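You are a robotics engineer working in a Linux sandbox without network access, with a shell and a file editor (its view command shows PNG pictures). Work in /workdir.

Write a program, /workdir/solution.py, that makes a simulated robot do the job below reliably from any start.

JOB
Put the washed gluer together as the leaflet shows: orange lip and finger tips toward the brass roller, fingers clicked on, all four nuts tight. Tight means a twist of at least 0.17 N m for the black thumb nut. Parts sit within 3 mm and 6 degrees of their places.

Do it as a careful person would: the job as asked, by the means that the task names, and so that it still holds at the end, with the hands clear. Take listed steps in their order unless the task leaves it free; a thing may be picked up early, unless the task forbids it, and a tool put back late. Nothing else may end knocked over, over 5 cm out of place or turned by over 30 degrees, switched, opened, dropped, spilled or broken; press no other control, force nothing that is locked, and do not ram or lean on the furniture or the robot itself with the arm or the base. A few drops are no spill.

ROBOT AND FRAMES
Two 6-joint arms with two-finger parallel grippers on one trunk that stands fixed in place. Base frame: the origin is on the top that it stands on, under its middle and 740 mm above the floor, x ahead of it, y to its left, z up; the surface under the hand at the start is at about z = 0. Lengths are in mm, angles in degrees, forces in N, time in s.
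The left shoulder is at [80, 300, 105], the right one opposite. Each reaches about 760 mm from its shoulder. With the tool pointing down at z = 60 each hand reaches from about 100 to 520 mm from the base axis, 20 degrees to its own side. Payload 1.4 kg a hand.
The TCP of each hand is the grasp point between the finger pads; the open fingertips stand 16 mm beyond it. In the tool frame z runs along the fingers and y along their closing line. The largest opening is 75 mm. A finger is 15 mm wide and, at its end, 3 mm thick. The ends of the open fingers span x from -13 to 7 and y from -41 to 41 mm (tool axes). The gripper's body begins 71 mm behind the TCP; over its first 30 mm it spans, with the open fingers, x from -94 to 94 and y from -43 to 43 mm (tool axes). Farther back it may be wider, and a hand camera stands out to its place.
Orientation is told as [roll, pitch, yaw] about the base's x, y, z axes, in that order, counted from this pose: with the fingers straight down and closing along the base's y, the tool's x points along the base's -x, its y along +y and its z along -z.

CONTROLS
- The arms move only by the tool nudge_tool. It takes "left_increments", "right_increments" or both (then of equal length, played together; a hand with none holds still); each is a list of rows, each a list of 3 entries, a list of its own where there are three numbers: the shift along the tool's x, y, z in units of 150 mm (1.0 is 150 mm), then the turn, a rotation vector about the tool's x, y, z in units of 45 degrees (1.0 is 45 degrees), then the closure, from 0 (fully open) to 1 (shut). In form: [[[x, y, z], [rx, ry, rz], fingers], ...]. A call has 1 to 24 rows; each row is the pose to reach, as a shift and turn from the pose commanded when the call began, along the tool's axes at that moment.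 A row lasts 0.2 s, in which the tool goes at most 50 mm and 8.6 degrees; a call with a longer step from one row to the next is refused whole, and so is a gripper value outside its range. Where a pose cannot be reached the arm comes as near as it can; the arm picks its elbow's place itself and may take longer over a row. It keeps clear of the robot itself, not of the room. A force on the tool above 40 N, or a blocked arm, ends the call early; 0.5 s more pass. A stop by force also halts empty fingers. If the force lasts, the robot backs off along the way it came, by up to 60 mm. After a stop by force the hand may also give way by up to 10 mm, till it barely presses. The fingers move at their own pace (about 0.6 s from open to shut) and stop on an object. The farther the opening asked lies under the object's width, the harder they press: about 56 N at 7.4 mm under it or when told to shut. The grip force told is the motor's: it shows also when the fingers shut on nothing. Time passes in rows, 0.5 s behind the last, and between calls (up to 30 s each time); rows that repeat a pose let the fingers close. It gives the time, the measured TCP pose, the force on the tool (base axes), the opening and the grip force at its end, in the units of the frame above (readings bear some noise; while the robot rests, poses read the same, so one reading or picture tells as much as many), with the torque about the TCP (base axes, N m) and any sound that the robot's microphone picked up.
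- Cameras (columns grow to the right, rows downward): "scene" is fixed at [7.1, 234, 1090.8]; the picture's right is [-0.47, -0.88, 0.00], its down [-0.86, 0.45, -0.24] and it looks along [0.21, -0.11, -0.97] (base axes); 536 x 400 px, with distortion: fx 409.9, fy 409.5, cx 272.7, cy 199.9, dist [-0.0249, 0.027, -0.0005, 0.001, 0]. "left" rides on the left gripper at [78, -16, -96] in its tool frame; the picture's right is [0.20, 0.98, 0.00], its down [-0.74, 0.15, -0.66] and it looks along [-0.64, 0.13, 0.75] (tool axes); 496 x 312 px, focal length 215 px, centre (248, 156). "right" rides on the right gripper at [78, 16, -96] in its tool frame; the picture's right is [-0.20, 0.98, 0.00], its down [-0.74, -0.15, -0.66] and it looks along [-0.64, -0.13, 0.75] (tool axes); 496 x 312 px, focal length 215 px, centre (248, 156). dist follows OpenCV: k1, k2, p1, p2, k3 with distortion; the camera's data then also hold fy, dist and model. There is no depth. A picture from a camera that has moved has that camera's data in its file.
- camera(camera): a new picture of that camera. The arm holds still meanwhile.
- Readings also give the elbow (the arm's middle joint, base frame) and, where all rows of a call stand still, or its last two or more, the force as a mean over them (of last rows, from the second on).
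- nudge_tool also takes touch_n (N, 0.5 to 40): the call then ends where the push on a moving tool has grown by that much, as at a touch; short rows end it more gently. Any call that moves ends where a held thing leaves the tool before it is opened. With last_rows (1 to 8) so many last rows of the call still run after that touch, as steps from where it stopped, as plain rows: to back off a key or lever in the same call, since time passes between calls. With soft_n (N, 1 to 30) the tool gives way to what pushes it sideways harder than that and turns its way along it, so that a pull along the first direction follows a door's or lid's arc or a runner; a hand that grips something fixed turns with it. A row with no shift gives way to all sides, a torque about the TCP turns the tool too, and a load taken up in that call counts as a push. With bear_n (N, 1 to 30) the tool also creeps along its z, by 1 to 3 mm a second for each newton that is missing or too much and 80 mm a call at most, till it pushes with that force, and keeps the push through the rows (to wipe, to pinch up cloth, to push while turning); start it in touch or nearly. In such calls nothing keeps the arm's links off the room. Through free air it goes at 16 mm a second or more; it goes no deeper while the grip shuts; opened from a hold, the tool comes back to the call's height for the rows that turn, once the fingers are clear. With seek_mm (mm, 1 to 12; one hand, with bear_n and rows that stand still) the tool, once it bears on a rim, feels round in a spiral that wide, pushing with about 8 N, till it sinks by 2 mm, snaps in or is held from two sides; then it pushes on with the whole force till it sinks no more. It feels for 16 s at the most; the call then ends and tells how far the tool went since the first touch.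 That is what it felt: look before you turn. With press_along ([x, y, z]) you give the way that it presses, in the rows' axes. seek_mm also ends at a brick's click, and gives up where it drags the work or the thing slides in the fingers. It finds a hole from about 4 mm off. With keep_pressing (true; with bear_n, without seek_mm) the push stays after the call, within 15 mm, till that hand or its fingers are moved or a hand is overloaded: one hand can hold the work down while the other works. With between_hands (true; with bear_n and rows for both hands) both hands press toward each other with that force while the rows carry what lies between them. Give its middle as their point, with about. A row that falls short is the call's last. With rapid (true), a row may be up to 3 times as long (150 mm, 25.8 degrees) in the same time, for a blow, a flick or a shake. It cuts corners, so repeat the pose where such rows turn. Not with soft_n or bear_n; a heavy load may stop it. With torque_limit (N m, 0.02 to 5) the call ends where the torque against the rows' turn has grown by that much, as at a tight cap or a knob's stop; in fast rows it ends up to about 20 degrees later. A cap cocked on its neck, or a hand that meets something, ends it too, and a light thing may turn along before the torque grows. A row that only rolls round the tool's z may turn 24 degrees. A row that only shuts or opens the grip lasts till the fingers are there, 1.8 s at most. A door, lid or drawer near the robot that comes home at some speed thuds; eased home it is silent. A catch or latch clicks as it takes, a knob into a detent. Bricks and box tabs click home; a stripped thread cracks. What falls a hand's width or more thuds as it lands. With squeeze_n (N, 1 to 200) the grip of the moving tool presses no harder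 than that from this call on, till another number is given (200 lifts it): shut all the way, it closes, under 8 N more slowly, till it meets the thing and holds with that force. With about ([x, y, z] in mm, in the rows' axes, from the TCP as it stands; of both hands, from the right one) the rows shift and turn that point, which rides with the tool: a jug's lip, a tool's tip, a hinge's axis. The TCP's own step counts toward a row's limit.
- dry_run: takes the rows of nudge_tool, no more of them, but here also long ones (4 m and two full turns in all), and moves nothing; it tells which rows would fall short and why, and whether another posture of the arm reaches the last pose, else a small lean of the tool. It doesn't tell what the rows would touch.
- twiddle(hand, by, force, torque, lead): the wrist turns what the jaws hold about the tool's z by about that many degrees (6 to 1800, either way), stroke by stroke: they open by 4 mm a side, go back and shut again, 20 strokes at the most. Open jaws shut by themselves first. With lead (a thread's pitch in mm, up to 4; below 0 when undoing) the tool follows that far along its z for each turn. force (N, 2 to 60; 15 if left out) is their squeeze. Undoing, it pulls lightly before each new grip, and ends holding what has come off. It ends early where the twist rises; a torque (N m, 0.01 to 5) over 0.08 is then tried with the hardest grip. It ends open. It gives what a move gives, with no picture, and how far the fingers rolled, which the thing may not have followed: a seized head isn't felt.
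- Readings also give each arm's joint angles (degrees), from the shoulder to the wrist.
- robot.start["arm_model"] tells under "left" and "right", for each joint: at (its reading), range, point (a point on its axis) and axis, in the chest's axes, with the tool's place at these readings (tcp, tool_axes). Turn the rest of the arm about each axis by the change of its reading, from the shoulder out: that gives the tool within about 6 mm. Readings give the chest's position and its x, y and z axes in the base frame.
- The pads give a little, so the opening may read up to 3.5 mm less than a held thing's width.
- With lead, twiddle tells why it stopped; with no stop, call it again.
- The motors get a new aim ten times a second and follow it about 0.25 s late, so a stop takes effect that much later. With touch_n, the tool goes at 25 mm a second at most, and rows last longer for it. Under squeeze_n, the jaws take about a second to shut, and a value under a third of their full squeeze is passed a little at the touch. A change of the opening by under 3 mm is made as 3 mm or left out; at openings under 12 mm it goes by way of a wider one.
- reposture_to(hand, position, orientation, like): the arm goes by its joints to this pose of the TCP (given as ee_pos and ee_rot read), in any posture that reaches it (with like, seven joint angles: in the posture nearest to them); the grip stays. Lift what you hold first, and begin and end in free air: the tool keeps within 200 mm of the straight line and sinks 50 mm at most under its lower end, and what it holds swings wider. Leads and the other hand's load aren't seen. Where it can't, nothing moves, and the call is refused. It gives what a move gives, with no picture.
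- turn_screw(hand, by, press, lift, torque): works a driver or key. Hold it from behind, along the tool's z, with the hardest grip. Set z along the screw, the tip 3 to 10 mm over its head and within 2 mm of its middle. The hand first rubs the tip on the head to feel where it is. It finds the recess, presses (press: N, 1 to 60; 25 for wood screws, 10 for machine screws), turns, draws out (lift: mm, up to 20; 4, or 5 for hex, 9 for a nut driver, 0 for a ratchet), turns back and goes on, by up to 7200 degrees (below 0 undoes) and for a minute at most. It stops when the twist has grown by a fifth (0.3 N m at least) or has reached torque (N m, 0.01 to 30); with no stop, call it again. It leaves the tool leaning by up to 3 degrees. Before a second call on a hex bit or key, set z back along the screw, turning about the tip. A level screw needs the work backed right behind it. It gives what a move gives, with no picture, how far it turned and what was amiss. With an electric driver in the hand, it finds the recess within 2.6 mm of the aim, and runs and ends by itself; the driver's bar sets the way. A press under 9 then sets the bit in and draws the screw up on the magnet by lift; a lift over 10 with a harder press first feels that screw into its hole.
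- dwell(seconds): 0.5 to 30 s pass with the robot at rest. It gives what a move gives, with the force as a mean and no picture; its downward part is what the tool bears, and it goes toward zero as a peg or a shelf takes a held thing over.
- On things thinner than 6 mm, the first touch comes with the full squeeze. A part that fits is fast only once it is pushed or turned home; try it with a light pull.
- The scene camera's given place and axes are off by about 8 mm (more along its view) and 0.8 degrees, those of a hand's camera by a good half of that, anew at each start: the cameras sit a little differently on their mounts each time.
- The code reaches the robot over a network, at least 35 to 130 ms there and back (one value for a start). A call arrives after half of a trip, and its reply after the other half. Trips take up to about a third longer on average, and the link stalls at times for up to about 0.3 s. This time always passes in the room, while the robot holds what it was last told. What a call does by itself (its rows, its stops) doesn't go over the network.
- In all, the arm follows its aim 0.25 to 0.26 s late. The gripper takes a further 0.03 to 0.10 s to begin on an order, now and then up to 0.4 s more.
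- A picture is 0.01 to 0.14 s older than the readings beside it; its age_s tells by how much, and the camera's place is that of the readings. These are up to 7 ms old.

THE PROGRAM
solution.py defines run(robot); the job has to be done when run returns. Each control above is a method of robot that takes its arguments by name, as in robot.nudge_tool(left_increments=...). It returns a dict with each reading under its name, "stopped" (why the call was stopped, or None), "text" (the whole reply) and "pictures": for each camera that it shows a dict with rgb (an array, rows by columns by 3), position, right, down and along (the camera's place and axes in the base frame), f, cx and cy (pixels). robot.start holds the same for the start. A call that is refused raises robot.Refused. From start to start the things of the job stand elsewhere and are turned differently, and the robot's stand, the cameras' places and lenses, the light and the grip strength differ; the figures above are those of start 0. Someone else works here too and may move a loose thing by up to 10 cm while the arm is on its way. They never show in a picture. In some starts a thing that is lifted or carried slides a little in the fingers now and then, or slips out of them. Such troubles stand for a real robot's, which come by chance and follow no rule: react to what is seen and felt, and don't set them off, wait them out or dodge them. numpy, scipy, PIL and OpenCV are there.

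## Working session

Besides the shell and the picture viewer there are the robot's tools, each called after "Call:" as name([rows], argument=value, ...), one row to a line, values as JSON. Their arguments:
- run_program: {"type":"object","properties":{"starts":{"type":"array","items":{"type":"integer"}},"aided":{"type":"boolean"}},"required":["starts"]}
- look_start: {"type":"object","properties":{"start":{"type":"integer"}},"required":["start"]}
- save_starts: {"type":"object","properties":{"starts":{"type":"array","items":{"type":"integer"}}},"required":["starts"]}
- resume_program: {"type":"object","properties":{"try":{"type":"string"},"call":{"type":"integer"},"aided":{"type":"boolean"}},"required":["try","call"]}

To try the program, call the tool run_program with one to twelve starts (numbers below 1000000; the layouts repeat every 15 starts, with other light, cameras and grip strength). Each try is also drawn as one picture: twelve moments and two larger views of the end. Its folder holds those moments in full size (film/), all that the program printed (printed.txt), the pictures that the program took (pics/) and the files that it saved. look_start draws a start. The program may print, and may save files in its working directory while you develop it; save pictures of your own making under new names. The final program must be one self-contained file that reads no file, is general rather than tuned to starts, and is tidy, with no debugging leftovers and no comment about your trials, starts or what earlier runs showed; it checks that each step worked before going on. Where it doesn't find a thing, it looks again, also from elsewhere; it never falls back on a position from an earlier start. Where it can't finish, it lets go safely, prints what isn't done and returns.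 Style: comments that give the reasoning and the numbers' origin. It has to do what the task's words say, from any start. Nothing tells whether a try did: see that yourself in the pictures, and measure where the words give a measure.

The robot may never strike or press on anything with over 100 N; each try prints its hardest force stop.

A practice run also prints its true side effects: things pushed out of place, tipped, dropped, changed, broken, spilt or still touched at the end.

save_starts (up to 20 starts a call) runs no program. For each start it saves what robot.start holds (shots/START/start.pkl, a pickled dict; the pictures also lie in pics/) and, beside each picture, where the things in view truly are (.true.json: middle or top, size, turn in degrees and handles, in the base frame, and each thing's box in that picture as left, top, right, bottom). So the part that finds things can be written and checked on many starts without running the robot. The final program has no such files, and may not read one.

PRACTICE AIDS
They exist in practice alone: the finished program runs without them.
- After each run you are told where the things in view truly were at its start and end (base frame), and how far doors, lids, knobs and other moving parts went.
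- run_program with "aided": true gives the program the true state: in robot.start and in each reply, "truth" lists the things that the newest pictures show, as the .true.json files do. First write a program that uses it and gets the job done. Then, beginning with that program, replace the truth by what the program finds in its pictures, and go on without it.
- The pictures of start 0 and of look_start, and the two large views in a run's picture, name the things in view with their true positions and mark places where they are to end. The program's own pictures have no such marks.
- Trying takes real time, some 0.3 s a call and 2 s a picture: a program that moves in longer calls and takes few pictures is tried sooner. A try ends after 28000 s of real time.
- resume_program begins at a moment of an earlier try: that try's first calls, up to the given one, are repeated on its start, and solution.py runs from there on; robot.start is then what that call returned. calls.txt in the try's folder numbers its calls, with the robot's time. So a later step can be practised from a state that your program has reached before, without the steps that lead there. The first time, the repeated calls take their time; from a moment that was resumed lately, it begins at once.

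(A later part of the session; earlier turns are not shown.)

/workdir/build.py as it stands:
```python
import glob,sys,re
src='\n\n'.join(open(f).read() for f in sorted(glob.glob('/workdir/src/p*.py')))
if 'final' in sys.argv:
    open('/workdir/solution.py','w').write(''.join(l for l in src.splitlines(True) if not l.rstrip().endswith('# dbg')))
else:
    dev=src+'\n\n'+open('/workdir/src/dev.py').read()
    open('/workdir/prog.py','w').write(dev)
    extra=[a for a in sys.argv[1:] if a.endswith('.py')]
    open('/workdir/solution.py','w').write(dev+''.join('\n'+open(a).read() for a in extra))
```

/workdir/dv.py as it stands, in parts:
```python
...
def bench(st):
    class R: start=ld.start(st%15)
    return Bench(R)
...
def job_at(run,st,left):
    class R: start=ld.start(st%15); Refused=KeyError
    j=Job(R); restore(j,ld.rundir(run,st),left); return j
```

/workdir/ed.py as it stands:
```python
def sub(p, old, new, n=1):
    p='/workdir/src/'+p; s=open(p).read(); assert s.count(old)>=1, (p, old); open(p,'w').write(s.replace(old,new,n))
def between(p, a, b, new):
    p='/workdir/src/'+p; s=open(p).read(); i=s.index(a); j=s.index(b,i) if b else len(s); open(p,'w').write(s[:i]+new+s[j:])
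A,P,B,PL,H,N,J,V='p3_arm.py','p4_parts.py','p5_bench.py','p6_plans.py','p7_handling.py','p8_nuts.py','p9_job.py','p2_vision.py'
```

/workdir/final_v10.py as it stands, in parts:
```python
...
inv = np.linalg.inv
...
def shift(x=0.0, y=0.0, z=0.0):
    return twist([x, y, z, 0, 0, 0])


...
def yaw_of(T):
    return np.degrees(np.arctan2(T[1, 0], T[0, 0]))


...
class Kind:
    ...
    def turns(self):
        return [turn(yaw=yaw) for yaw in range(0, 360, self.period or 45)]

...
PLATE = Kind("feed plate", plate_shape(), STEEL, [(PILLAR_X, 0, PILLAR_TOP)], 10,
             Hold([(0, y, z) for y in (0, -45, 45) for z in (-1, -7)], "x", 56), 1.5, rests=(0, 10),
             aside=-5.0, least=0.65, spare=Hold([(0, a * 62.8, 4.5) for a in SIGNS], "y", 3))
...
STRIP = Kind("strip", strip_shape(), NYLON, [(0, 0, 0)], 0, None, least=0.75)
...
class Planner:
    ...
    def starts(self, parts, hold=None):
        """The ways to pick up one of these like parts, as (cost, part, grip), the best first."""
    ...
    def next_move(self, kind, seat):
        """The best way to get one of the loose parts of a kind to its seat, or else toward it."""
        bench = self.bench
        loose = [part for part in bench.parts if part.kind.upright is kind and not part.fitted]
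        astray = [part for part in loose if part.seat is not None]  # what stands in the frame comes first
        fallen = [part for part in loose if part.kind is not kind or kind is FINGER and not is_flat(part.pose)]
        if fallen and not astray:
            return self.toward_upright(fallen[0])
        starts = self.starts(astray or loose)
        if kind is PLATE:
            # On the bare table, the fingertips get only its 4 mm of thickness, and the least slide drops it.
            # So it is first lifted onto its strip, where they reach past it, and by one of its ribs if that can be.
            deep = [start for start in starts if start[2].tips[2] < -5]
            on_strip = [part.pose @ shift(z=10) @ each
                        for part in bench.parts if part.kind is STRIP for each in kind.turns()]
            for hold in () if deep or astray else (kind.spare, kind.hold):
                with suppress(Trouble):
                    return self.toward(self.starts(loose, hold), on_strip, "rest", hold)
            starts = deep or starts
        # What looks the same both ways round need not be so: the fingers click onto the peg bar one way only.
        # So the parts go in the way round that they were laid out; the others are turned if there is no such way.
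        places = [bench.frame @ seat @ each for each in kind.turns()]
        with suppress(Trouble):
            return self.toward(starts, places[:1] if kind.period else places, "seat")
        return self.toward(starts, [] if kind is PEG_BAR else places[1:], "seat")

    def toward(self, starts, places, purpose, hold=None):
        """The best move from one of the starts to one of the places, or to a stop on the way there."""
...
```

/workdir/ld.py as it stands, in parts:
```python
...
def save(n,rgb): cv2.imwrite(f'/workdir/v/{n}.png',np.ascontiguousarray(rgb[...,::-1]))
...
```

Call:
run_program(starts=[120,121,122,123,124,125,126,127])

```text
start 120: the program ran to its end; ended at 2536 s after 1494 calls; force stops 0; side effects: none; picture: runs/043_start120/film.png
truly, at the start (base frame, mm): bronze bearing middle [223.0, 408.0, 15.0], turned -103.0 degrees; nylon bearing middle [336.0, -325.0, 16.0], turned -104.0 degrees; red cheek cap middle [367.0, 482.0, 5.0], turned -88.0 degrees; bronze bearing middle [199.0, 487.0, 15.0], turned -83.0 degrees; nylon bearing middle [526.0, -299.0, 16.0], turned -58.0 degrees; red cheek cap middle [270.0, -393.0, 5.0], turned -69.0 degrees; steel glue pan middle [192.0, 301.0, 12.0], turned -95.0 degrees; brass glue roller middle [324.0, 315.0, 25.0], turned -90.0 degrees; black rubber roller middle [396.0, 315.0, 25.0], turned -90.0 degrees; orange wiper bar middle [311.0, -193.0, 8.0], turned -90.0 degrees; peg bar middle [363.0, -190.0, 11.0], turned -90.0 degrees; steel feed plate middle [227.0, -197.0, 17.0], turned -98.0 degrees; black thumb nut middle [143.0, 44.0, 7.0], turned -118.0 degrees; black thumb nut middle [211.0, 172.0, 7.0], turned -89.0 degrees; black thumb nut middle [189.0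, 125.0, 7.0], turned -77.0 degrees; black thumb nut middle [180.0, -55.0, 7.0], turned -85.0 degrees
truly, at the end (base frame, mm): bronze bearing middle [355.0, -30.0, 41.0], turned -90.0 degrees; red cheek cap middle [354.0, 150.0, 95.0], turned -90.0 degrees; nylon bearing middle [355.0, -30.0, 72.0], turned -90.0 degrees; red cheek cap middle [354.0, -31.0, 95.0], turned -90.0 degrees; steel glue pan middle [355.0, 61.0, 26.0], turned -90.0 degrees; brass glue roller middle [355.0, 59.0, 46.0], turned -90.0 degrees; black rubber roller middle [355.0, 60.0, 80.0], turned -90.0 degrees; orange wiper bar middle [315.0, 60.0, 49.0], turned -90.0 degrees; peg bar middle [405.0, 60.0, 52.0], turned -90.0 degrees; steel feed plate middle [289.0, 60.0, 70.0], turned -90.0 degrees; black thumb nut middle [383.0, 150.0, 106.0], turned -45.0 degrees; black thumb nut middle [327.0, -30.0, 106.0], turned -106.0 degrees; black thumb nut middle [327.0, 150.0, 106.0], turned -83.0 degrees; black thumb nut middle [383.0, -30.0, 106.0], turned -147.0 degrees; brass stripper finger middle [393.0, 104.0, 64.0], turned -90.0 degrees; brass stripper finger middle [393.0, 16.0, 64.0], turned -90.0 degrees
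The gluer is put together.

start 121: the program ran to its end; ended at 2510 s after 1511 calls; force stops 0; side effects: none; picture: runs/043_start121/film.png
truly, at the start (base frame, mm): bronze bearing middle [200.0, 411.0, 15.0], turned -117.0 degrees; nylon bearing middle [318.0, -342.0, 16.0], turned -95.0 degrees; red cheek cap middle [347.0, 453.0, 5.0], turned -110.0 degrees; bronze bearing middle [139.0, 417.0, 15.0], turned -73.0 degrees; nylon bearing middle [523.0, -315.0, 16.0], turned -73.0 degrees; red cheek cap middle [232.0, -384.0, 5.0], turned -106.0 degrees; steel glue pan middle [188.0, 280.0, 12.0], turned -78.0 degrees; brass glue roller middle [324.0, 315.0, 25.0], turned -90.0 degrees; black rubber roller middle [396.0, 315.0, 25.0], turned -90.0 degrees; orange wiper bar middle [310.0, -196.0, 8.0], turned -93.0 degrees; peg bar middle [368.0, -177.0, 11.0], turned -89.0 degrees; steel feed plate middle [222.0, -171.0, 17.0], turned -88.0 degrees; black thumb nut middle [164.0, 76.0, 7.0], turned -91.0 degrees; black thumb nut middle [208.0, 72.0, 7.0], turned -100.0 degrees; black thumb nut middle [172.0, 15.0, 7.0], turned -82.0 degrees; black thumb nut middle [223.0, -13.0, 7.0], turned -84.0 degrees
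truly, at the end (base frame, mm): bronze bearing middle [355.0, 150.0, 41.0], turned -90.0 degrees; nylon bearing middle [355.0, 150.0, 72.0], turned -90.0 degrees; red cheek cap middle [355.0, 150.0, 95.0], turned -90.0 degrees; nylon bearing middle [355.0, -30.0, 72.0], turned -90.0 degrees; red cheek cap middle [354.0, -31.0, 95.0], turned -90.0 degrees; steel glue pan middle [355.0, 60.0, 26.0], turned -90.0 degrees; brass glue roller middle [355.0, 60.0, 46.0], turned -90.0 degrees; black rubber roller middle [356.0, 61.0, 80.0], turned -90.0 degrees; orange wiper bar middle [315.0, 60.0, 49.0], turned -90.0 degrees; peg bar middle [405.0, 61.0, 52.0], turned -90.0 degrees; steel feed plate middle [289.0, 60.0, 70.0], turned -90.0 degrees; black thumb nut middle [383.0, 150.0, 106.0], turned -52.0 degrees; black thumb nut middle [327.0, 150.0, 106.0], turned -64.0 degrees; black thumb nut middle [327.0, -30.0, 106.0], turned 175.0 degrees; black thumb nut middle [383.0, -30.0, 106.0], turned -140.0 degrees; brass stripper finger middle [393.0, 105.0, 64.0], turned -90.0 degrees
Setback with the red cap: the pose is out of reach.
Setback with the red cap: there is no free way.
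The gluer is put together.

start 122: the program ran to its end; ended at 2505 s after 1396 calls; force stops 0; side effects: none; picture: runs/043_start122/film.png
truly, at the start (base frame, mm): bronze bearing middle [150.0, 425.0, 15.0], turned -115.0 degrees; nylon bearing middle [207.0, -353.0, 16.0], turned -62.0 degrees; red cheek cap middle [234.0, 459.0, 5.0], turned -62.0 degrees; bronze bearing middle [344.0, 494.0, 15.0], turned -79.0 degrees; nylon bearing middle [385.0, -317.0, 16.0], turned -52.0 degrees; red cheek cap middle [312.0, -396.0, 5.0], turned -91.0 degrees; steel glue pan middle [239.0, 284.0, 12.0], turned -95.0 degrees; brass glue roller middle [324.0, 315.0, 25.0], turned -90.0 degrees; black rubber roller middle [396.0, 315.0, 25.0], turned -90.0 degrees; orange wiper bar middle [315.0, -179.0, 8.0], turned -91.0 degrees; peg bar middle [372.0, -180.0, 11.0], turned -94.0 degrees; steel feed plate middle [222.0, -163.0, 17.0], turned -96.0 degrees; black thumb nut middle [146.0, 26.0, 7.0], turned -83.0 degrees; black thumb nut middle [222.0, 115.0, 7.0], turned -98.0 degrees; black thumb nut middle [194.0, 42.0, 7.0], turned -95.0 degrees; black thumb nut middle [167.0, -49.0, 7.0], turned -99.0 degrees
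truly, at the end (base frame, mm): nylon bearing middle [355.0, -30.0, 72.0], turned -90.0 degrees; red cheek cap middle [354.0, 151.0, 95.0], turned -90.0 degrees; bronze bearing middle [355.0, 150.0, 41.0], turned -90.0 degrees; nylon bearing middle [355.0, 150.0, 72.0], turned -90.0 degrees; red cheek cap middle [354.0, -31.0, 95.0], turned -90.0 degrees; steel glue pan middle [355.0, 61.0, 26.0], turned -90.0 degrees; brass glue roller middle [355.0, 60.0, 46.0], turned -90.0 degrees; black rubber roller middle [356.0, 60.0, 80.0], turned -90.0 degrees; orange wiper bar middle [316.0, 60.0, 49.0], turned -90.0 degrees; peg bar middle [405.0, 60.0, 52.0], turned -90.0 degrees; steel feed plate middle [289.0, 60.0, 70.0], turned -90.0 degrees; black thumb nut middle [327.0, 150.0, 106.0], turned -10.0 degrees; black thumb nut middle [383.0, 150.0, 106.0], turned -19.0 degrees; black thumb nut middle [327.0, -30.0, 106.0], turned -154.0 degrees; black thumb nut middle [383.0, -30.0, 106.0], turned -154.0 degrees; brass stripper finger middle [393.0, 104.0, 64.0], turned -90.0 degrees
Setback with the glue pan: stopped in row 8 (left hand): the held thing left the tool.
The gluer is put together.

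start 123: the program ran to its end; ended at 2524 s after 1467 calls; force stops 0; side effects: none; picture: runs/043_start123/film.png
truly, at the start (base frame, mm): bronze bearing middle [162.0, 420.0, 15.0], turned -96.0 degrees; nylon bearing middle [225.0, -349.0, 16.0], turned -105.0 degrees; red cheek cap middle [363.0, 474.0, 5.0], turned -59.0 degrees; bronze bearing middle [223.0, 413.0, 15.0], turned -100.0 degrees; nylon bearing middle [484.0, -332.0, 16.0], turned -108.0 degrees; red cheek cap middle [225.0, -297.0, 5.0], turned -112.0 degrees; steel glue pan middle [214.0, 293.0, 12.0], turned -64.0 degrees; brass glue roller middle [324.0, 315.0, 25.0], turned -90.0 degrees; black rubber roller middle [396.0, 315.0, 25.0], turned -90.0 degrees; orange wiper bar middle [302.0, -186.0, 8.0], turned -89.0 degrees; peg bar middle [350.0, -175.0, 11.0], turned -88.0 degrees; steel feed plate middle [233.0, -170.0, 17.0], turned -93.0 degrees; black thumb nut middle [165.0, 55.0, 7.0], turned -77.0 degrees; black thumb nut middle [193.0, 138.0, 7.0], turned -116.0 degrees; brass stripper finger middle [394.0, -118.0, 7.0], turned 8.0 degrees; brass stripper finger middle [411.0, -191.0, 7.0], turned 13.0 degrees
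truly, at the end (base frame, mm): bronze bearing middle [355.0, -30.0, 41.0], turned -90.0 degrees; nylon bearing middle [355.0, -30.0, 72.0], turned -90.0 degrees; red cheek cap middle [354.0, 151.0, 95.0], turned -90.0 degrees; nylon bearing middle [355.0, 150.0, 72.0], turned -90.0 degrees; red cheek cap middle [354.0, -31.0, 95.0], turned -90.0 degrees; steel glue pan middle [356.0, 61.0, 26.0], turned -90.0 degrees; brass glue roller middle [355.0, 59.0, 46.0], turned -90.0 degrees; black rubber roller middle [355.0, 61.0, 80.0], turned -90.0 degrees; orange wiper bar middle [316.0, 60.0, 49.0], turned -90.0 degrees; peg bar middle [405.0, 59.0, 52.0], turned -90.0 degrees; steel feed plate middle [289.0, 60.0, 70.0], turned -90.0 degrees; black thumb nut middle [383.0, 150.0, 106.0], turned -43.0 degrees; black thumb nut middle [327.0, -30.0, 106.0], turned -82.0 degrees; black thumb nut middle [327.0, 150.0, 106.0], turned -7.0 degrees; black thumb nut middle [383.0, -30.0, 106.0], turned 155.0 degrees; brass stripper finger middle [392.0, 59.0, 64.0], turned -90.0 degrees
The gluer is put together.

start 124: the program ran to its end; ended at 2809 s after 1655 calls; force stops 0; side effects: none; picture: runs/043_start124/film.png
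truly, at the start (base frame, mm): bronze bearing middle [253.0, 399.0, 15.0], turned -99.0 degrees; nylon bearing middle [379.0, -282.0, 16.0], turned -79.0 degrees; red cheek cap middle [294.0, 482.0, 5.0], turned -75.0 degrees; bronze bearing middle [211.0, 504.0, 15.0], turned -67.0 degrees; nylon bearing middle [485.0, -356.0, 16.0], turned -68.0 degrees; red cheek cap middle [283.0, -390.0, 5.0], turned -108.0 degrees; steel glue pan middle [213.0, 280.0, 12.0], turned -98.0 degrees; brass glue roller middle [324.0, 315.0, 25.0], turned -90.0 degrees; black rubber roller middle [396.0, 315.0, 25.0], turned -90.0 degrees; orange wiper bar middle [291.0, -208.0, 8.0], turned -91.0 degrees; peg bar middle [453.0, -208.0, 11.0], turned -92.0 degrees; steel feed plate middle [106.0, -103.0, 7.0], turned -85.0 degrees; black thumb nut middle [166.0, 96.0, 7.0], turned -105.0 degrees; black thumb nut middle [224.0, 163.0, 7.0], turned -93.0 degrees; black thumb nut middle [186.0, 45.0, 7.0], turned -118.0 degrees; black thumb nut middle [214.0, -57.0, 7.0], turned -74.0 degrees
truly, at the end (base frame, mm): bronze bearing middle [355.0, -30.0, 41.0], turned -90.0 degrees; red cheek cap middle [354.0, 151.0, 95.0], turned -90.0 degrees; nylon bearing middle [355.0, -30.0, 72.0], turned -90.0 degrees; red cheek cap middle [355.0, -30.0, 95.0], turned -90.0 degrees; steel glue pan middle [355.0, 59.0, 26.0], turned -90.0 degrees; brass glue roller middle [354.0, 60.0, 46.0], turned -90.0 degrees; black rubber roller middle [355.0, 60.0, 80.0], turned -90.0 degrees; orange wiper bar middle [316.0, 60.0, 49.0], turned -90.0 degrees; peg bar middle [405.0, 60.0, 52.0], turned -90.0 degrees; steel feed plate middle [289.0, 60.0, 70.0], turned -90.0 degrees; black thumb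 nut middle [327.0, 150.0, 106.0], turned -70.0 degrees; black thumb nut middle [327.0, -30.0, 106.0], turned -154.0 degrees; black thumb nut middle [383.0, 150.0, 106.0], turned -78.0 degrees; black thumb nut middle [383.0, -30.0, 106.0], turned -128.0 degrees; brass stripper finger middle [392.0, 104.0, 64.0], turned -90.0 degrees; brass stripper finger middle [392.0, 60.0, 64.0], turned -90.0 degrees
Setback with the brass finger: stopped in row 5 (right hand): the held thing left the tool.
Setback with the brass finger: it is not where it was.
Setback with the feed plate: the pose is out of reach.
The gluer is put together.

start 125: the program ran to its end; ended at 2576 s after 1520 calls; force stops 0; side effects: none; picture: runs/043_start125/film.png
truly, at the start (base frame, mm): nylon bearing middle [250.0, -260.0, 16.0], turned -93.0 degrees; red cheek cap middle [412.0, 468.0, 5.0], turned -87.0 degrees; bronze bearing middle [238.0, 463.0, 15.0], turned -93.0 degrees; nylon bearing middle [343.0, -364.0, 16.0], turned -80.0 degrees; red cheek cap middle [223.0, -363.0, 5.0], turned -98.0 degrees; steel glue pan middle [169.0, 277.0, 12.0], turned -89.0 degrees; brass glue roller middle [324.0, 315.0, 25.0], turned -90.0 degrees; black rubber roller middle [396.0, 315.0, 25.0], turned -90.0 degrees; orange wiper bar middle [317.0, -196.0, 8.0], turned -88.0 degrees; peg bar middle [474.0, -126.0, 11.0], turned -86.0 degrees; steel feed plate middle [163.0, -164.0, 7.0], turned -81.0 degrees; black thumb nut middle [210.0, 157.0, 7.0], turned -108.0 degrees; black thumb nut middle [193.0, 94.0, 7.0], turned -121.0 degrees; black thumb nut middle [166.0, 10.0, 7.0], turned -84.0 degrees; black thumb nut middle [188.0, -40.0, 7.0], turned -78.0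 degrees; brass stripper finger middle [422.0, -103.0, 7.0], turned 20.0 degrees
truly, at the end (base frame, mm): bronze bearing middle [355.0, -30.0, 41.0], turned -90.0 degrees; nylon bearing middle [355.0, -30.0, 72.0], turned -90.0 degrees; red cheek cap middle [355.0, 151.0, 95.0], turned -90.0 degrees; bronze bearing middle [355.0, 150.0, 41.0], turned -90.0 degrees; nylon bearing middle [355.0, 150.0, 72.0], turned -90.0 degrees; red cheek cap middle [354.0, -31.0, 95.0], turned -90.0 degrees; steel glue pan middle [355.0, 61.0, 26.0], turned -90.0 degrees; brass glue roller middle [354.0, 60.0, 46.0], turned -90.0 degrees; black rubber roller middle [355.0, 59.0, 80.0], turned -90.0 degrees; orange wiper bar middle [316.0, 60.0, 49.0], turned -90.0 degrees; peg bar middle [405.0, 60.0, 52.0], turned -90.0 degrees; steel feed plate middle [289.0, 60.0, 70.0], turned -90.0 degrees; black thumb nut middle [327.0, -30.0, 106.0], turned -120.0 degrees; black thumb nut middle [383.0, 150.0, 106.0], turned -79.0 degrees; black thumb nut middle [327.0, 150.0, 106.0], turned -11.0 degrees; black thumb nut middle [383.0, -30.0, 106.0], turned -171.0 degrees
Setback with the feed plate: it is not where it was.
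The gluer is put together.

start 126: the program ran to its end; ended at 2586 s after 1499 calls; force stops 0; side effects: none; picture: runs/043_start126/film.png
truly, at the start (base frame, mm): nylon bearing middle [235.0, -351.0, 16.0], turned -98.0 degrees; red cheek cap middle [428.0, 461.0, 5.0], turned -113.0 degrees; bronze bearing middle [128.0, 450.0, 15.0], turned -110.0 degrees; nylon bearing middle [478.0, -227.0, 16.0], turned -64.0 degrees; red cheek cap middle [337.0, -398.0, 5.0], turned -76.0 degrees; steel glue pan middle [178.0, 269.0, 12.0], turned -94.0 degrees; brass glue roller middle [324.0, 315.0, 25.0], turned -90.0 degrees; black rubber roller middle [396.0, 315.0, 25.0], turned -90.0 degrees; orange wiper bar middle [277.0, -195.0, 8.0], turned -95.0 degrees; peg bar middle [352.0, -207.0, 11.0], turned -84.0 degrees; steel feed plate middle [98.0, -108.0, 7.0], turned -93.0 degrees; black thumb nut middle [258.0, 235.0, 7.0], turned -98.0 degrees; black thumb nut middle [167.0, 3.0, 7.0], turned -84.0 degrees; black thumb nut middle [222.0, 107.0, 7.0], turned -93.0 degrees; black thumb nut middle [146.0, 58.0, 7.0], turned -80.0 degrees; brass stripper finger middle [475.0, -103.0, 7.0], turned -14.0 degrees
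truly, at the end (base frame, mm): nylon bearing middle [355.0, 150.0, 72.0], turned -90.0 degrees; red cheek cap middle [354.0, 150.0, 95.0], turned -90.0 degrees; bronze bearing middle [355.0, -30.0, 41.0], turned -90.0 degrees; nylon bearing middle [355.0, -30.0, 72.0], turned -90.0 degrees; red cheek cap middle [354.0, -31.0, 95.0], turned -90.0 degrees; steel glue pan middle [355.0, 61.0, 26.0], turned -90.0 degrees; brass glue roller middle [355.0, 60.0, 46.0], turned -90.0 degrees; black rubber roller middle [355.0, 60.0, 80.0], turned -90.0 degrees; orange wiper bar middle [316.0, 60.0, 49.0], turned -90.0 degrees; peg bar middle [405.0, 60.0, 52.0], turned -90.0 degrees; steel feed plate middle [289.0, 60.0, 70.0], turned 90.0 degrees; black thumb nut middle [327.0, -30.0, 106.0], turned 160.0 degrees; black thumb nut middle [383.0, -30.0, 106.0], turned 173.0 degrees; black thumb nut middle [327.0, 150.0, 106.0], turned -15.0 degrees; black thumb nut middle [383.0, 150.0, 106.0], turned 4.0 degrees; brass stripper finger middle [392.0, 104.0, 64.0], turned -90.0 degrees
Setback with the bronze bearing: it is not where it was.
Setback with the feed plate: the pose is out of reach.
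The gluer is put together.

start 127: the program ran to its end; ended at 2497 s after 1486 calls; force stops 0; side effects: none; picture: runs/043_start127/film.png
truly, at the start (base frame, mm): bronze bearing middle [248.0, 417.0, 15.0], turned -82.0 degrees; red cheek cap middle [394.0, 479.0, 5.0], turned -65.0 degrees; bronze bearing middle [276.0, 508.0, 15.0], turned -115.0 degrees; nylon bearing middle [429.0, -314.0, 16.0], turned -125.0 degrees; red cheek cap middle [370.0, -378.0, 5.0], turned -79.0 degrees; steel glue pan middle [202.0, 272.0, 12.0], turned -81.0 degrees; brass glue roller middle [324.0, 315.0, 25.0], turned -90.0 degrees; black rubber roller middle [396.0, 315.0, 25.0], turned -90.0 degrees; orange wiper bar middle [276.0, -173.0, 8.0], turned -91.0 degrees; peg bar middle [338.0, -185.0, 11.0], turned -99.0 degrees; steel feed plate middle [155.0, -182.0, 7.0], turned -79.0 degrees; black thumb nut middle [216.0, 164.0, 7.0], turned -84.0 degrees; black thumb nut middle [177.0, 90.0, 7.0], turned -103.0 degrees; black thumb nut middle [221.0, 79.0, 7.0], turned -87.0 degrees; black thumb nut middle [159.0, -22.0, 7.0], turned -78.0 degrees; brass stripper finger middle [415.0, -112.0, 7.0], turned 9.0 degrees
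truly, at the end (base frame, mm): bronze bearing middle [355.0, -30.0, 41.0], turned -90.0 degrees; nylon bearing middle [355.0, -30.0, 72.0], turned -90.0 degrees; red cheek cap middle [354.0, -30.0, 95.0], turned -91.0 degrees; steel glue pan middle [355.0, 61.0, 26.0], turned -90.0 degrees; brass glue roller middle [355.0, 59.0, 46.0], turned -90.0 degrees; black rubber roller middle [355.0, 61.0, 80.0], turned -90.0 degrees; orange wiper bar middle [315.0, 60.0, 49.0], turned -90.0 degrees; peg bar middle [405.0, 60.0, 52.0], turned -90.0 degrees; steel feed plate middle [289.0, 60.0, 70.0], turned -90.0 degrees; black thumb nut middle [327.0, -30.0, 106.0], turned -140.0 degrees; black thumb nut middle [383.0, -30.0, 106.0], turned -133.0 degrees; brass stripper finger middle [393.0, 60.0, 64.0], turned -90.0 degrees; brass stripper finger middle [393.0, 104.0, 64.0], turned -90.0 degrees; brass stripper finger middle [393.0, 16.0, 64.0], turned -91.0 degrees; brass o letter middle [306.0, 564.0, 20.0], turned -93.0 degrees; brass e letter middle [364.0, 563.0, 20.0], turned -85.0 degrees
The gluer is put together.
```

```bash
cd /workdir; cmp solution.py final_v10.py && echo same; cat endpics.py; ls runs/043_start127 runs/043_start127/film; python3 endpics.py 43 120 121 122 123 124 125 126 127
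```

```text
same
"""last hand picture that shows most of the three finger seats from behind, for each start"""
import sys,glob,json,cv2,numpy as np
from ld import grid as tiles, save
run=int(sys.argv[1]); T=[]
for st in sys.argv[2:]:
    d=f'runs/{run:03d}_start{st}'; im=cv2.imread(sorted(glob.glob(d+'/film/*.png'))[-1])[...,::-1]
    b=cv2.GaussianBlur(im.astype(float),(0,0),1); m=((b[...,0]>1.6*b[...,1])&(b[...,0]>70)&(b[...,0]>1.8*b[...,2]))
    m[:,:150]=0; m[:,400:]=0; m[260:]=0
    y,x=np.argwhere(m).mean(0).astype(int); c=im[max(0,y-45):y+45,x-55:x+55]
    c=cv2.resize(c,(550,450),interpolation=cv2.INTER_CUBIC); c=np.ascontiguousarray((255*(c/255.)**.7).astype(np.uint8)); cv2.putText(c,st,(5,25),0,.8,(255,255,0),2); T.append(c)
save('a',tiles(T,3))
runs/043_start127:
calls.txt
film
film.png
pics
printed.txt
solution.py

runs/043_start127/film:
00_0s.png
01_51s.png
02_119s.png
03_229s.png
04_359s.png
05_552s.png
06_847s.png
07_1045s.png
08_1295s.png
09_1598s.png
10_2071s.png
11_2497s.png
```

View /workdir/runs/043_start127/film.png

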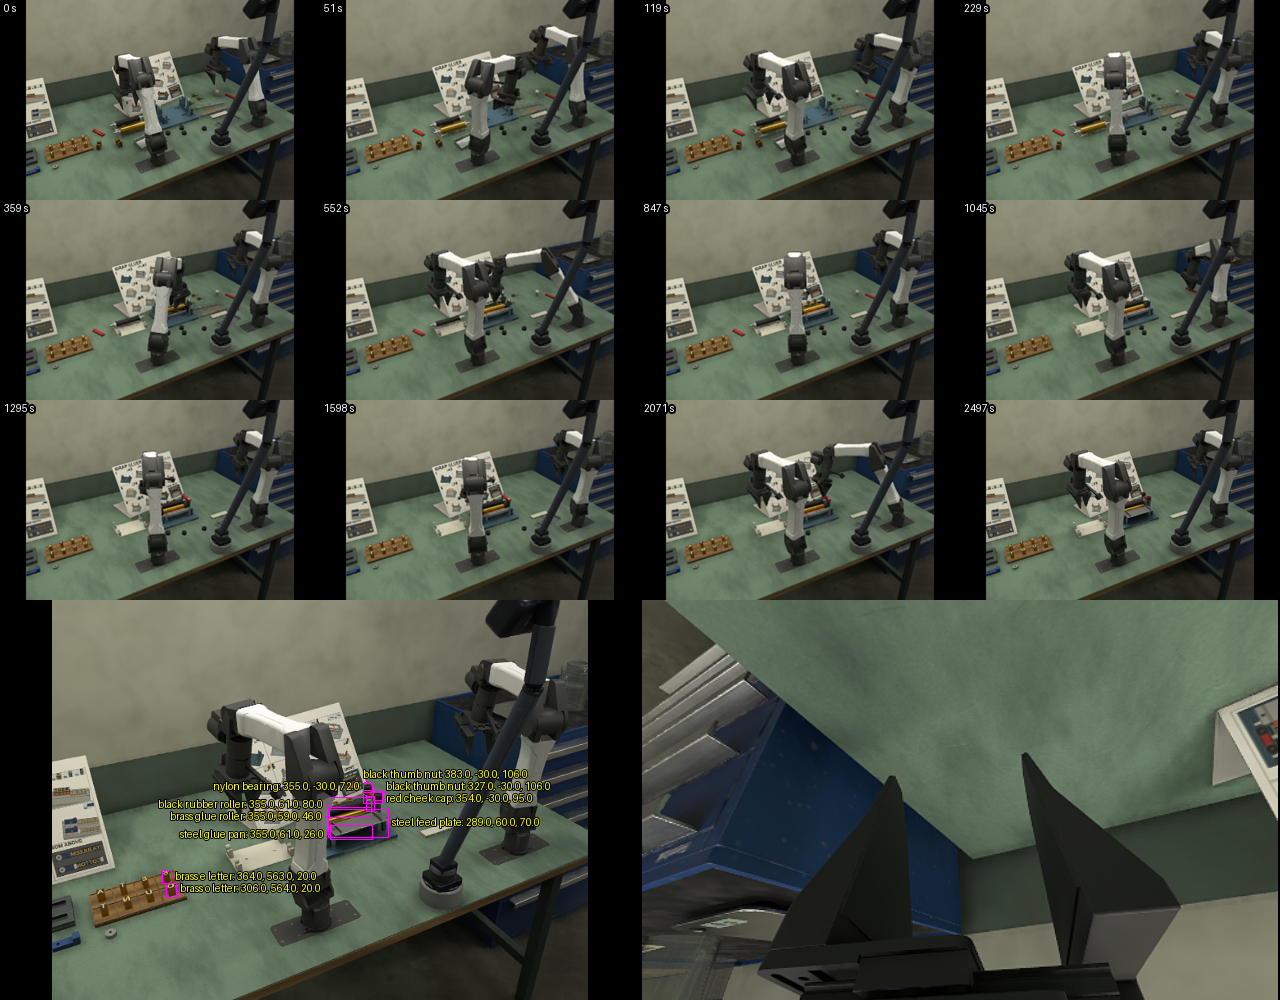

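```bash
cd /workdir && export OMP_NUM_THREADS=1 OPENBLAS_NUM_THREADS=1; ls -la --time-style=full-iso runs/043_start12[07]/film.png final_v10.py
python3 - <<'E'
from ed import *
sub(PL,'''            on_strip = [part.pose @ shift(z=10) @ each
                        for part in bench.parts if part.kind is STRIP for each in kind.turns()]
            for hold in () if deep or astray else (kind.spare, kind.hold):
                with suppress(Trouble):
                    return self.toward(self.starts(loose, hold), on_strip, "rest", hold)
''','''            on_strip = [part.pose @ shift(z=10) @ each
                        for part in bench.parts if part.kind is STRIP for each in kind.turns()]
            for place in () if deep or astray else on_strip:  # the first keeps it the way round that it was laid out
                for hold in kind.spare, kind.hold:
                    with suppress(Trouble):
                        return self.toward(self.starts(loose, hold), [place], "rest", hold)
''')
E
python3 build.py; cat > t81.py <<'E'
from dv import *
for run,st in [(42,s) for s in (66,109,110,112,113,119)]+[(35,69),(35,72),(41,5074),(41,5076)]:
    job=job_at(run,st,1); t=time.time()
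    pl=job.planner.next_move(PLATE,PLATE.seats[0]); pl.part.pose=pl.target
    p2=job.planner.next_move(PLATE,PLATE.seats[0])
    print(st,pl.grip.key,pl.purpose,round(yaw_of(pl.target)),round(float(pl.cost),1),'|',p2.grip.key,p2.purpose,round(yaw_of(inv(job.bench.frame)@p2.target)),round(time.time()-t,1))
E
python3 t81.py; grep -h "== feed plate" runs/042_start11*/notes.txt | cut -c1-130
python3 - <<'E'
import glob,cv2,numpy as np
from ld import grid as tiles, save
T=[]
for st in range(120,128):
    f=sorted(glob.glob(f'runs/043_start{st}/pics/*.png'))[-1]; im=cv2.imread(f)[::-1,::-1,::-1]
    im=np.ascontiguousarray((255*(im/255.)**.65).astype(np.uint8)); cv2.putText(im,str(st),(5,25),0,.8,(255,255,0),2); T.append(im)
save('b',tiles(T,3))
E
```

```text
-rw-r--r-- 1 agent agent  121872 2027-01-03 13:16:14.518071137 +0000 final_v10.py
-rw-r--r-- 1 agent agent 1538657 1970-01-01 00:00:00.000000000 +0000 runs/043_start120/film.png
-rw-r--r-- 1 agent agent 1356159 1970-01-01 00:00:00.000000000 +0000 runs/043_start127/film.png
66 ('right', (0, -62.8, 4.5), 0, 0) rest 2 7.3 | ('right', (0, 0, -7), 90, 7) seat 0 4.7
109 ('right', (0, -62.8, 4.5), 0, 0) rest 1 6.7 | ('right', (0, 0, -7), 90, 7) seat 0 4.6
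110 ('right', (0, 62.8, 4.5), 0, 0) rest 0 5.4 | ('right', (0, 0, -7), 90, 7) seat 0 4.5
112 ('right', (0, 62.8, 4.5), 0, 0) rest 1 5.5 | ('right', (0, 0, -7), 90, 7) seat 0 4.6
113 ('right', (0, 62.8, 4.5), 0, 0) rest 0 5.4 | ('right', (0, 0, -7), 90, 7) seat 0 4.5
119 ('right', (0, 62.8, 4.5), 0, 0) rest 0 5.5 | ('right', (0, 0, -7), 90, 7) seat 0 4.5
69 ('right', (0, 62.8, 4.5), 0, 0) rest 1 5.5 | ('right', (0, 0, -7), 90, 7) seat 0 4.5
72 ('right', (0, 62.8, 4.5), 0, 0) rest 1 5.4 | ('right', (0, 0, -7), 90, 7) seat 0 4.5
5074 ('right', (0, -62.8, 4.5), 0, 0) rest 0 6.7 | ('right', (0, 0, -7), 90, 7) seat 0 4.6
5076 ('right', (0, -62.8, 4.5), 0, 0) rest 2 7.4 | ('right', (0, 0, -7), 90, 7) seat 0 4.6
[1415 p180] == feed plate ('right', (0, 62.8, 4.5), 0, 0) False rest  [ 223.21 -175.79    9.32   -0.05    0.07   -0.08]
[1434 p184] == feed plate ('right', (0, 0, -7), 90, 7) True seat  [282.66  59.05  62.9    0.     0.     0.17]
[1439 p181] == feed plate ('right', (0, 62.8, 4.5), 0, 0) False rest  [ 234.3  -172.43    9.49   -0.06   -0.02    0.53]
[1458 p185] == feed plate ('right', (0, 0, -7), 90, 7) True seat  [292.33  62.96  62.9    0.     0.     0.73]
[1494 p191] == feed plate ('right', (0, 62.8, 4.5), 0, 0) False rest  [ 211.16 -175.63   10.16   -0.04   -0.08   -0.48]
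[1512 p195] == feed plate ('right', (0, 0, -7), 90, 7) True seat  [273.24  59.47  62.9    0.     0.    -0.53]
[1427 p187] == feed plate ('right', (0, 62.8, 4.5), 0, 0) False rest  [ 225.06 -177.22    9.65   -0.04   -0.01   -0.15]
[1445 p191] == feed plate ('right', (0, 0, -7), 90, 7) True seat  [286.    56.97  62.9    0.     0.    -0.11]
```

View /workdir/v/a.png

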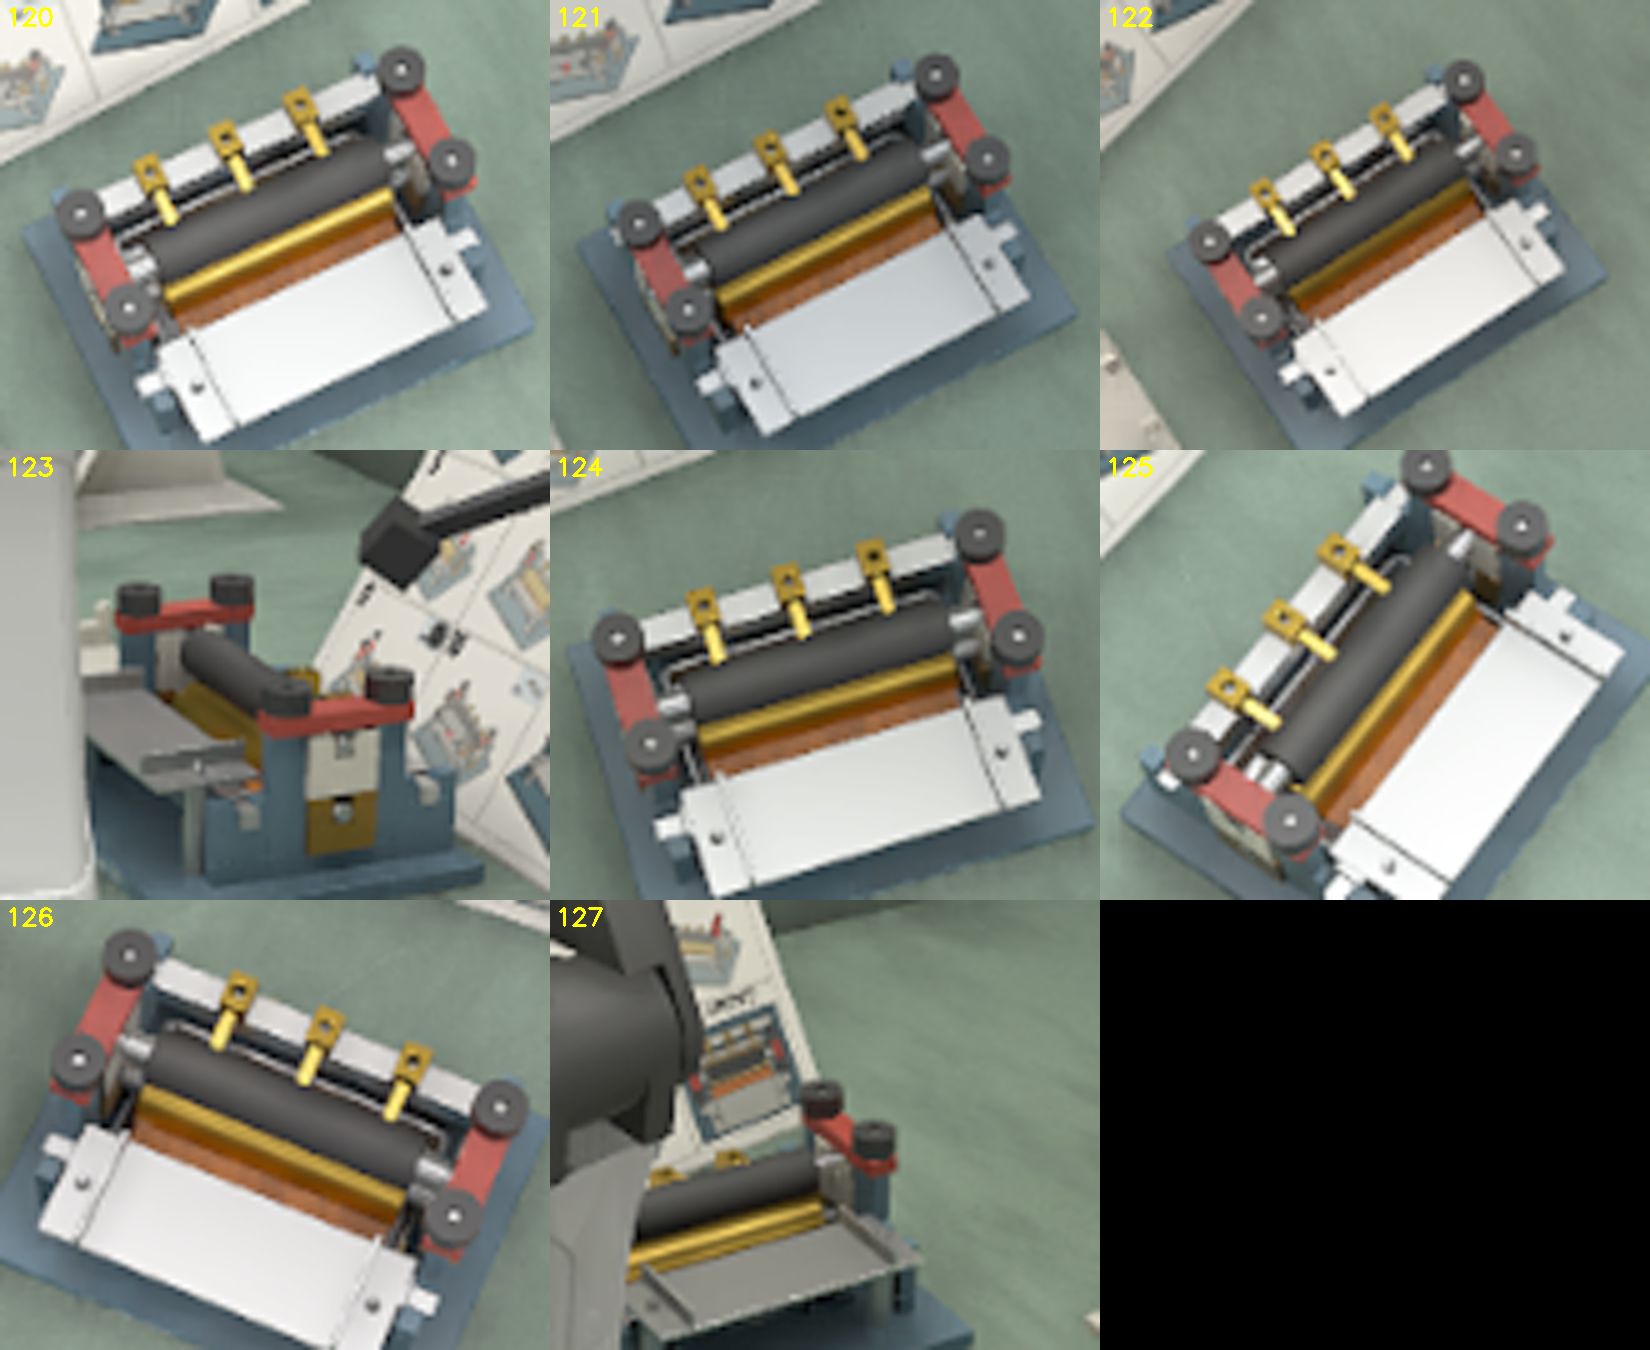

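```bash
cd /workdir && python3 build.py final && python3 lint.py; awk 'length>120' solution.py | wc -l; grep -n "note(\|DEV\|dbg\|pickle\|open(\|truth\|checkpoint" solution.py; cp solution.py final_v11.py; cp -r src src_v11; diff final_v10.py final_v11.py
python3 - <<'E'
import glob,cv2,numpy as np
from ld import grid as tiles, save
F=sorted(glob.glob('runs/043_start127/pics/*left*.png')); T=[]
for f in (F[-9],F[-1]):
    im=cv2.imread(f)[::-1,::-1,::-1]; T.append(np.ascontiguousarray((255*(im/255.)**.6).astype(np.uint8)))
im=cv2.imread(sorted(glob.glob('runs/043_start127/pics/*.png'))[-1])[::-1,::-1,::-1]; T.append(np.ascontiguousarray((255*(im/255.)**.6).astype(np.uint8)))
save('b',tiles(T,3))
E
```

```text
undefined []
unused defs ['run', '__init__']
unused attrs set()
unused globals []
unbound footprint ['CORNER', 'SIZE']
0
1658,1660c1658,1661
<             for hold in () if deep or astray else (kind.spare, kind.hold):
<                 with suppress(Trouble):
<                     return self.toward(self.starts(loose, hold), on_strip, "rest", hold)
---
>             for place in () if deep or astray else on_strip:  # the first keeps it the way round that it was laid out
>                 for hold in kind.spare, kind.hold:
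>                     with suppress(Trouble):
>                         return self.toward(self.starts(loose, hold), [place], "rest", hold)
```

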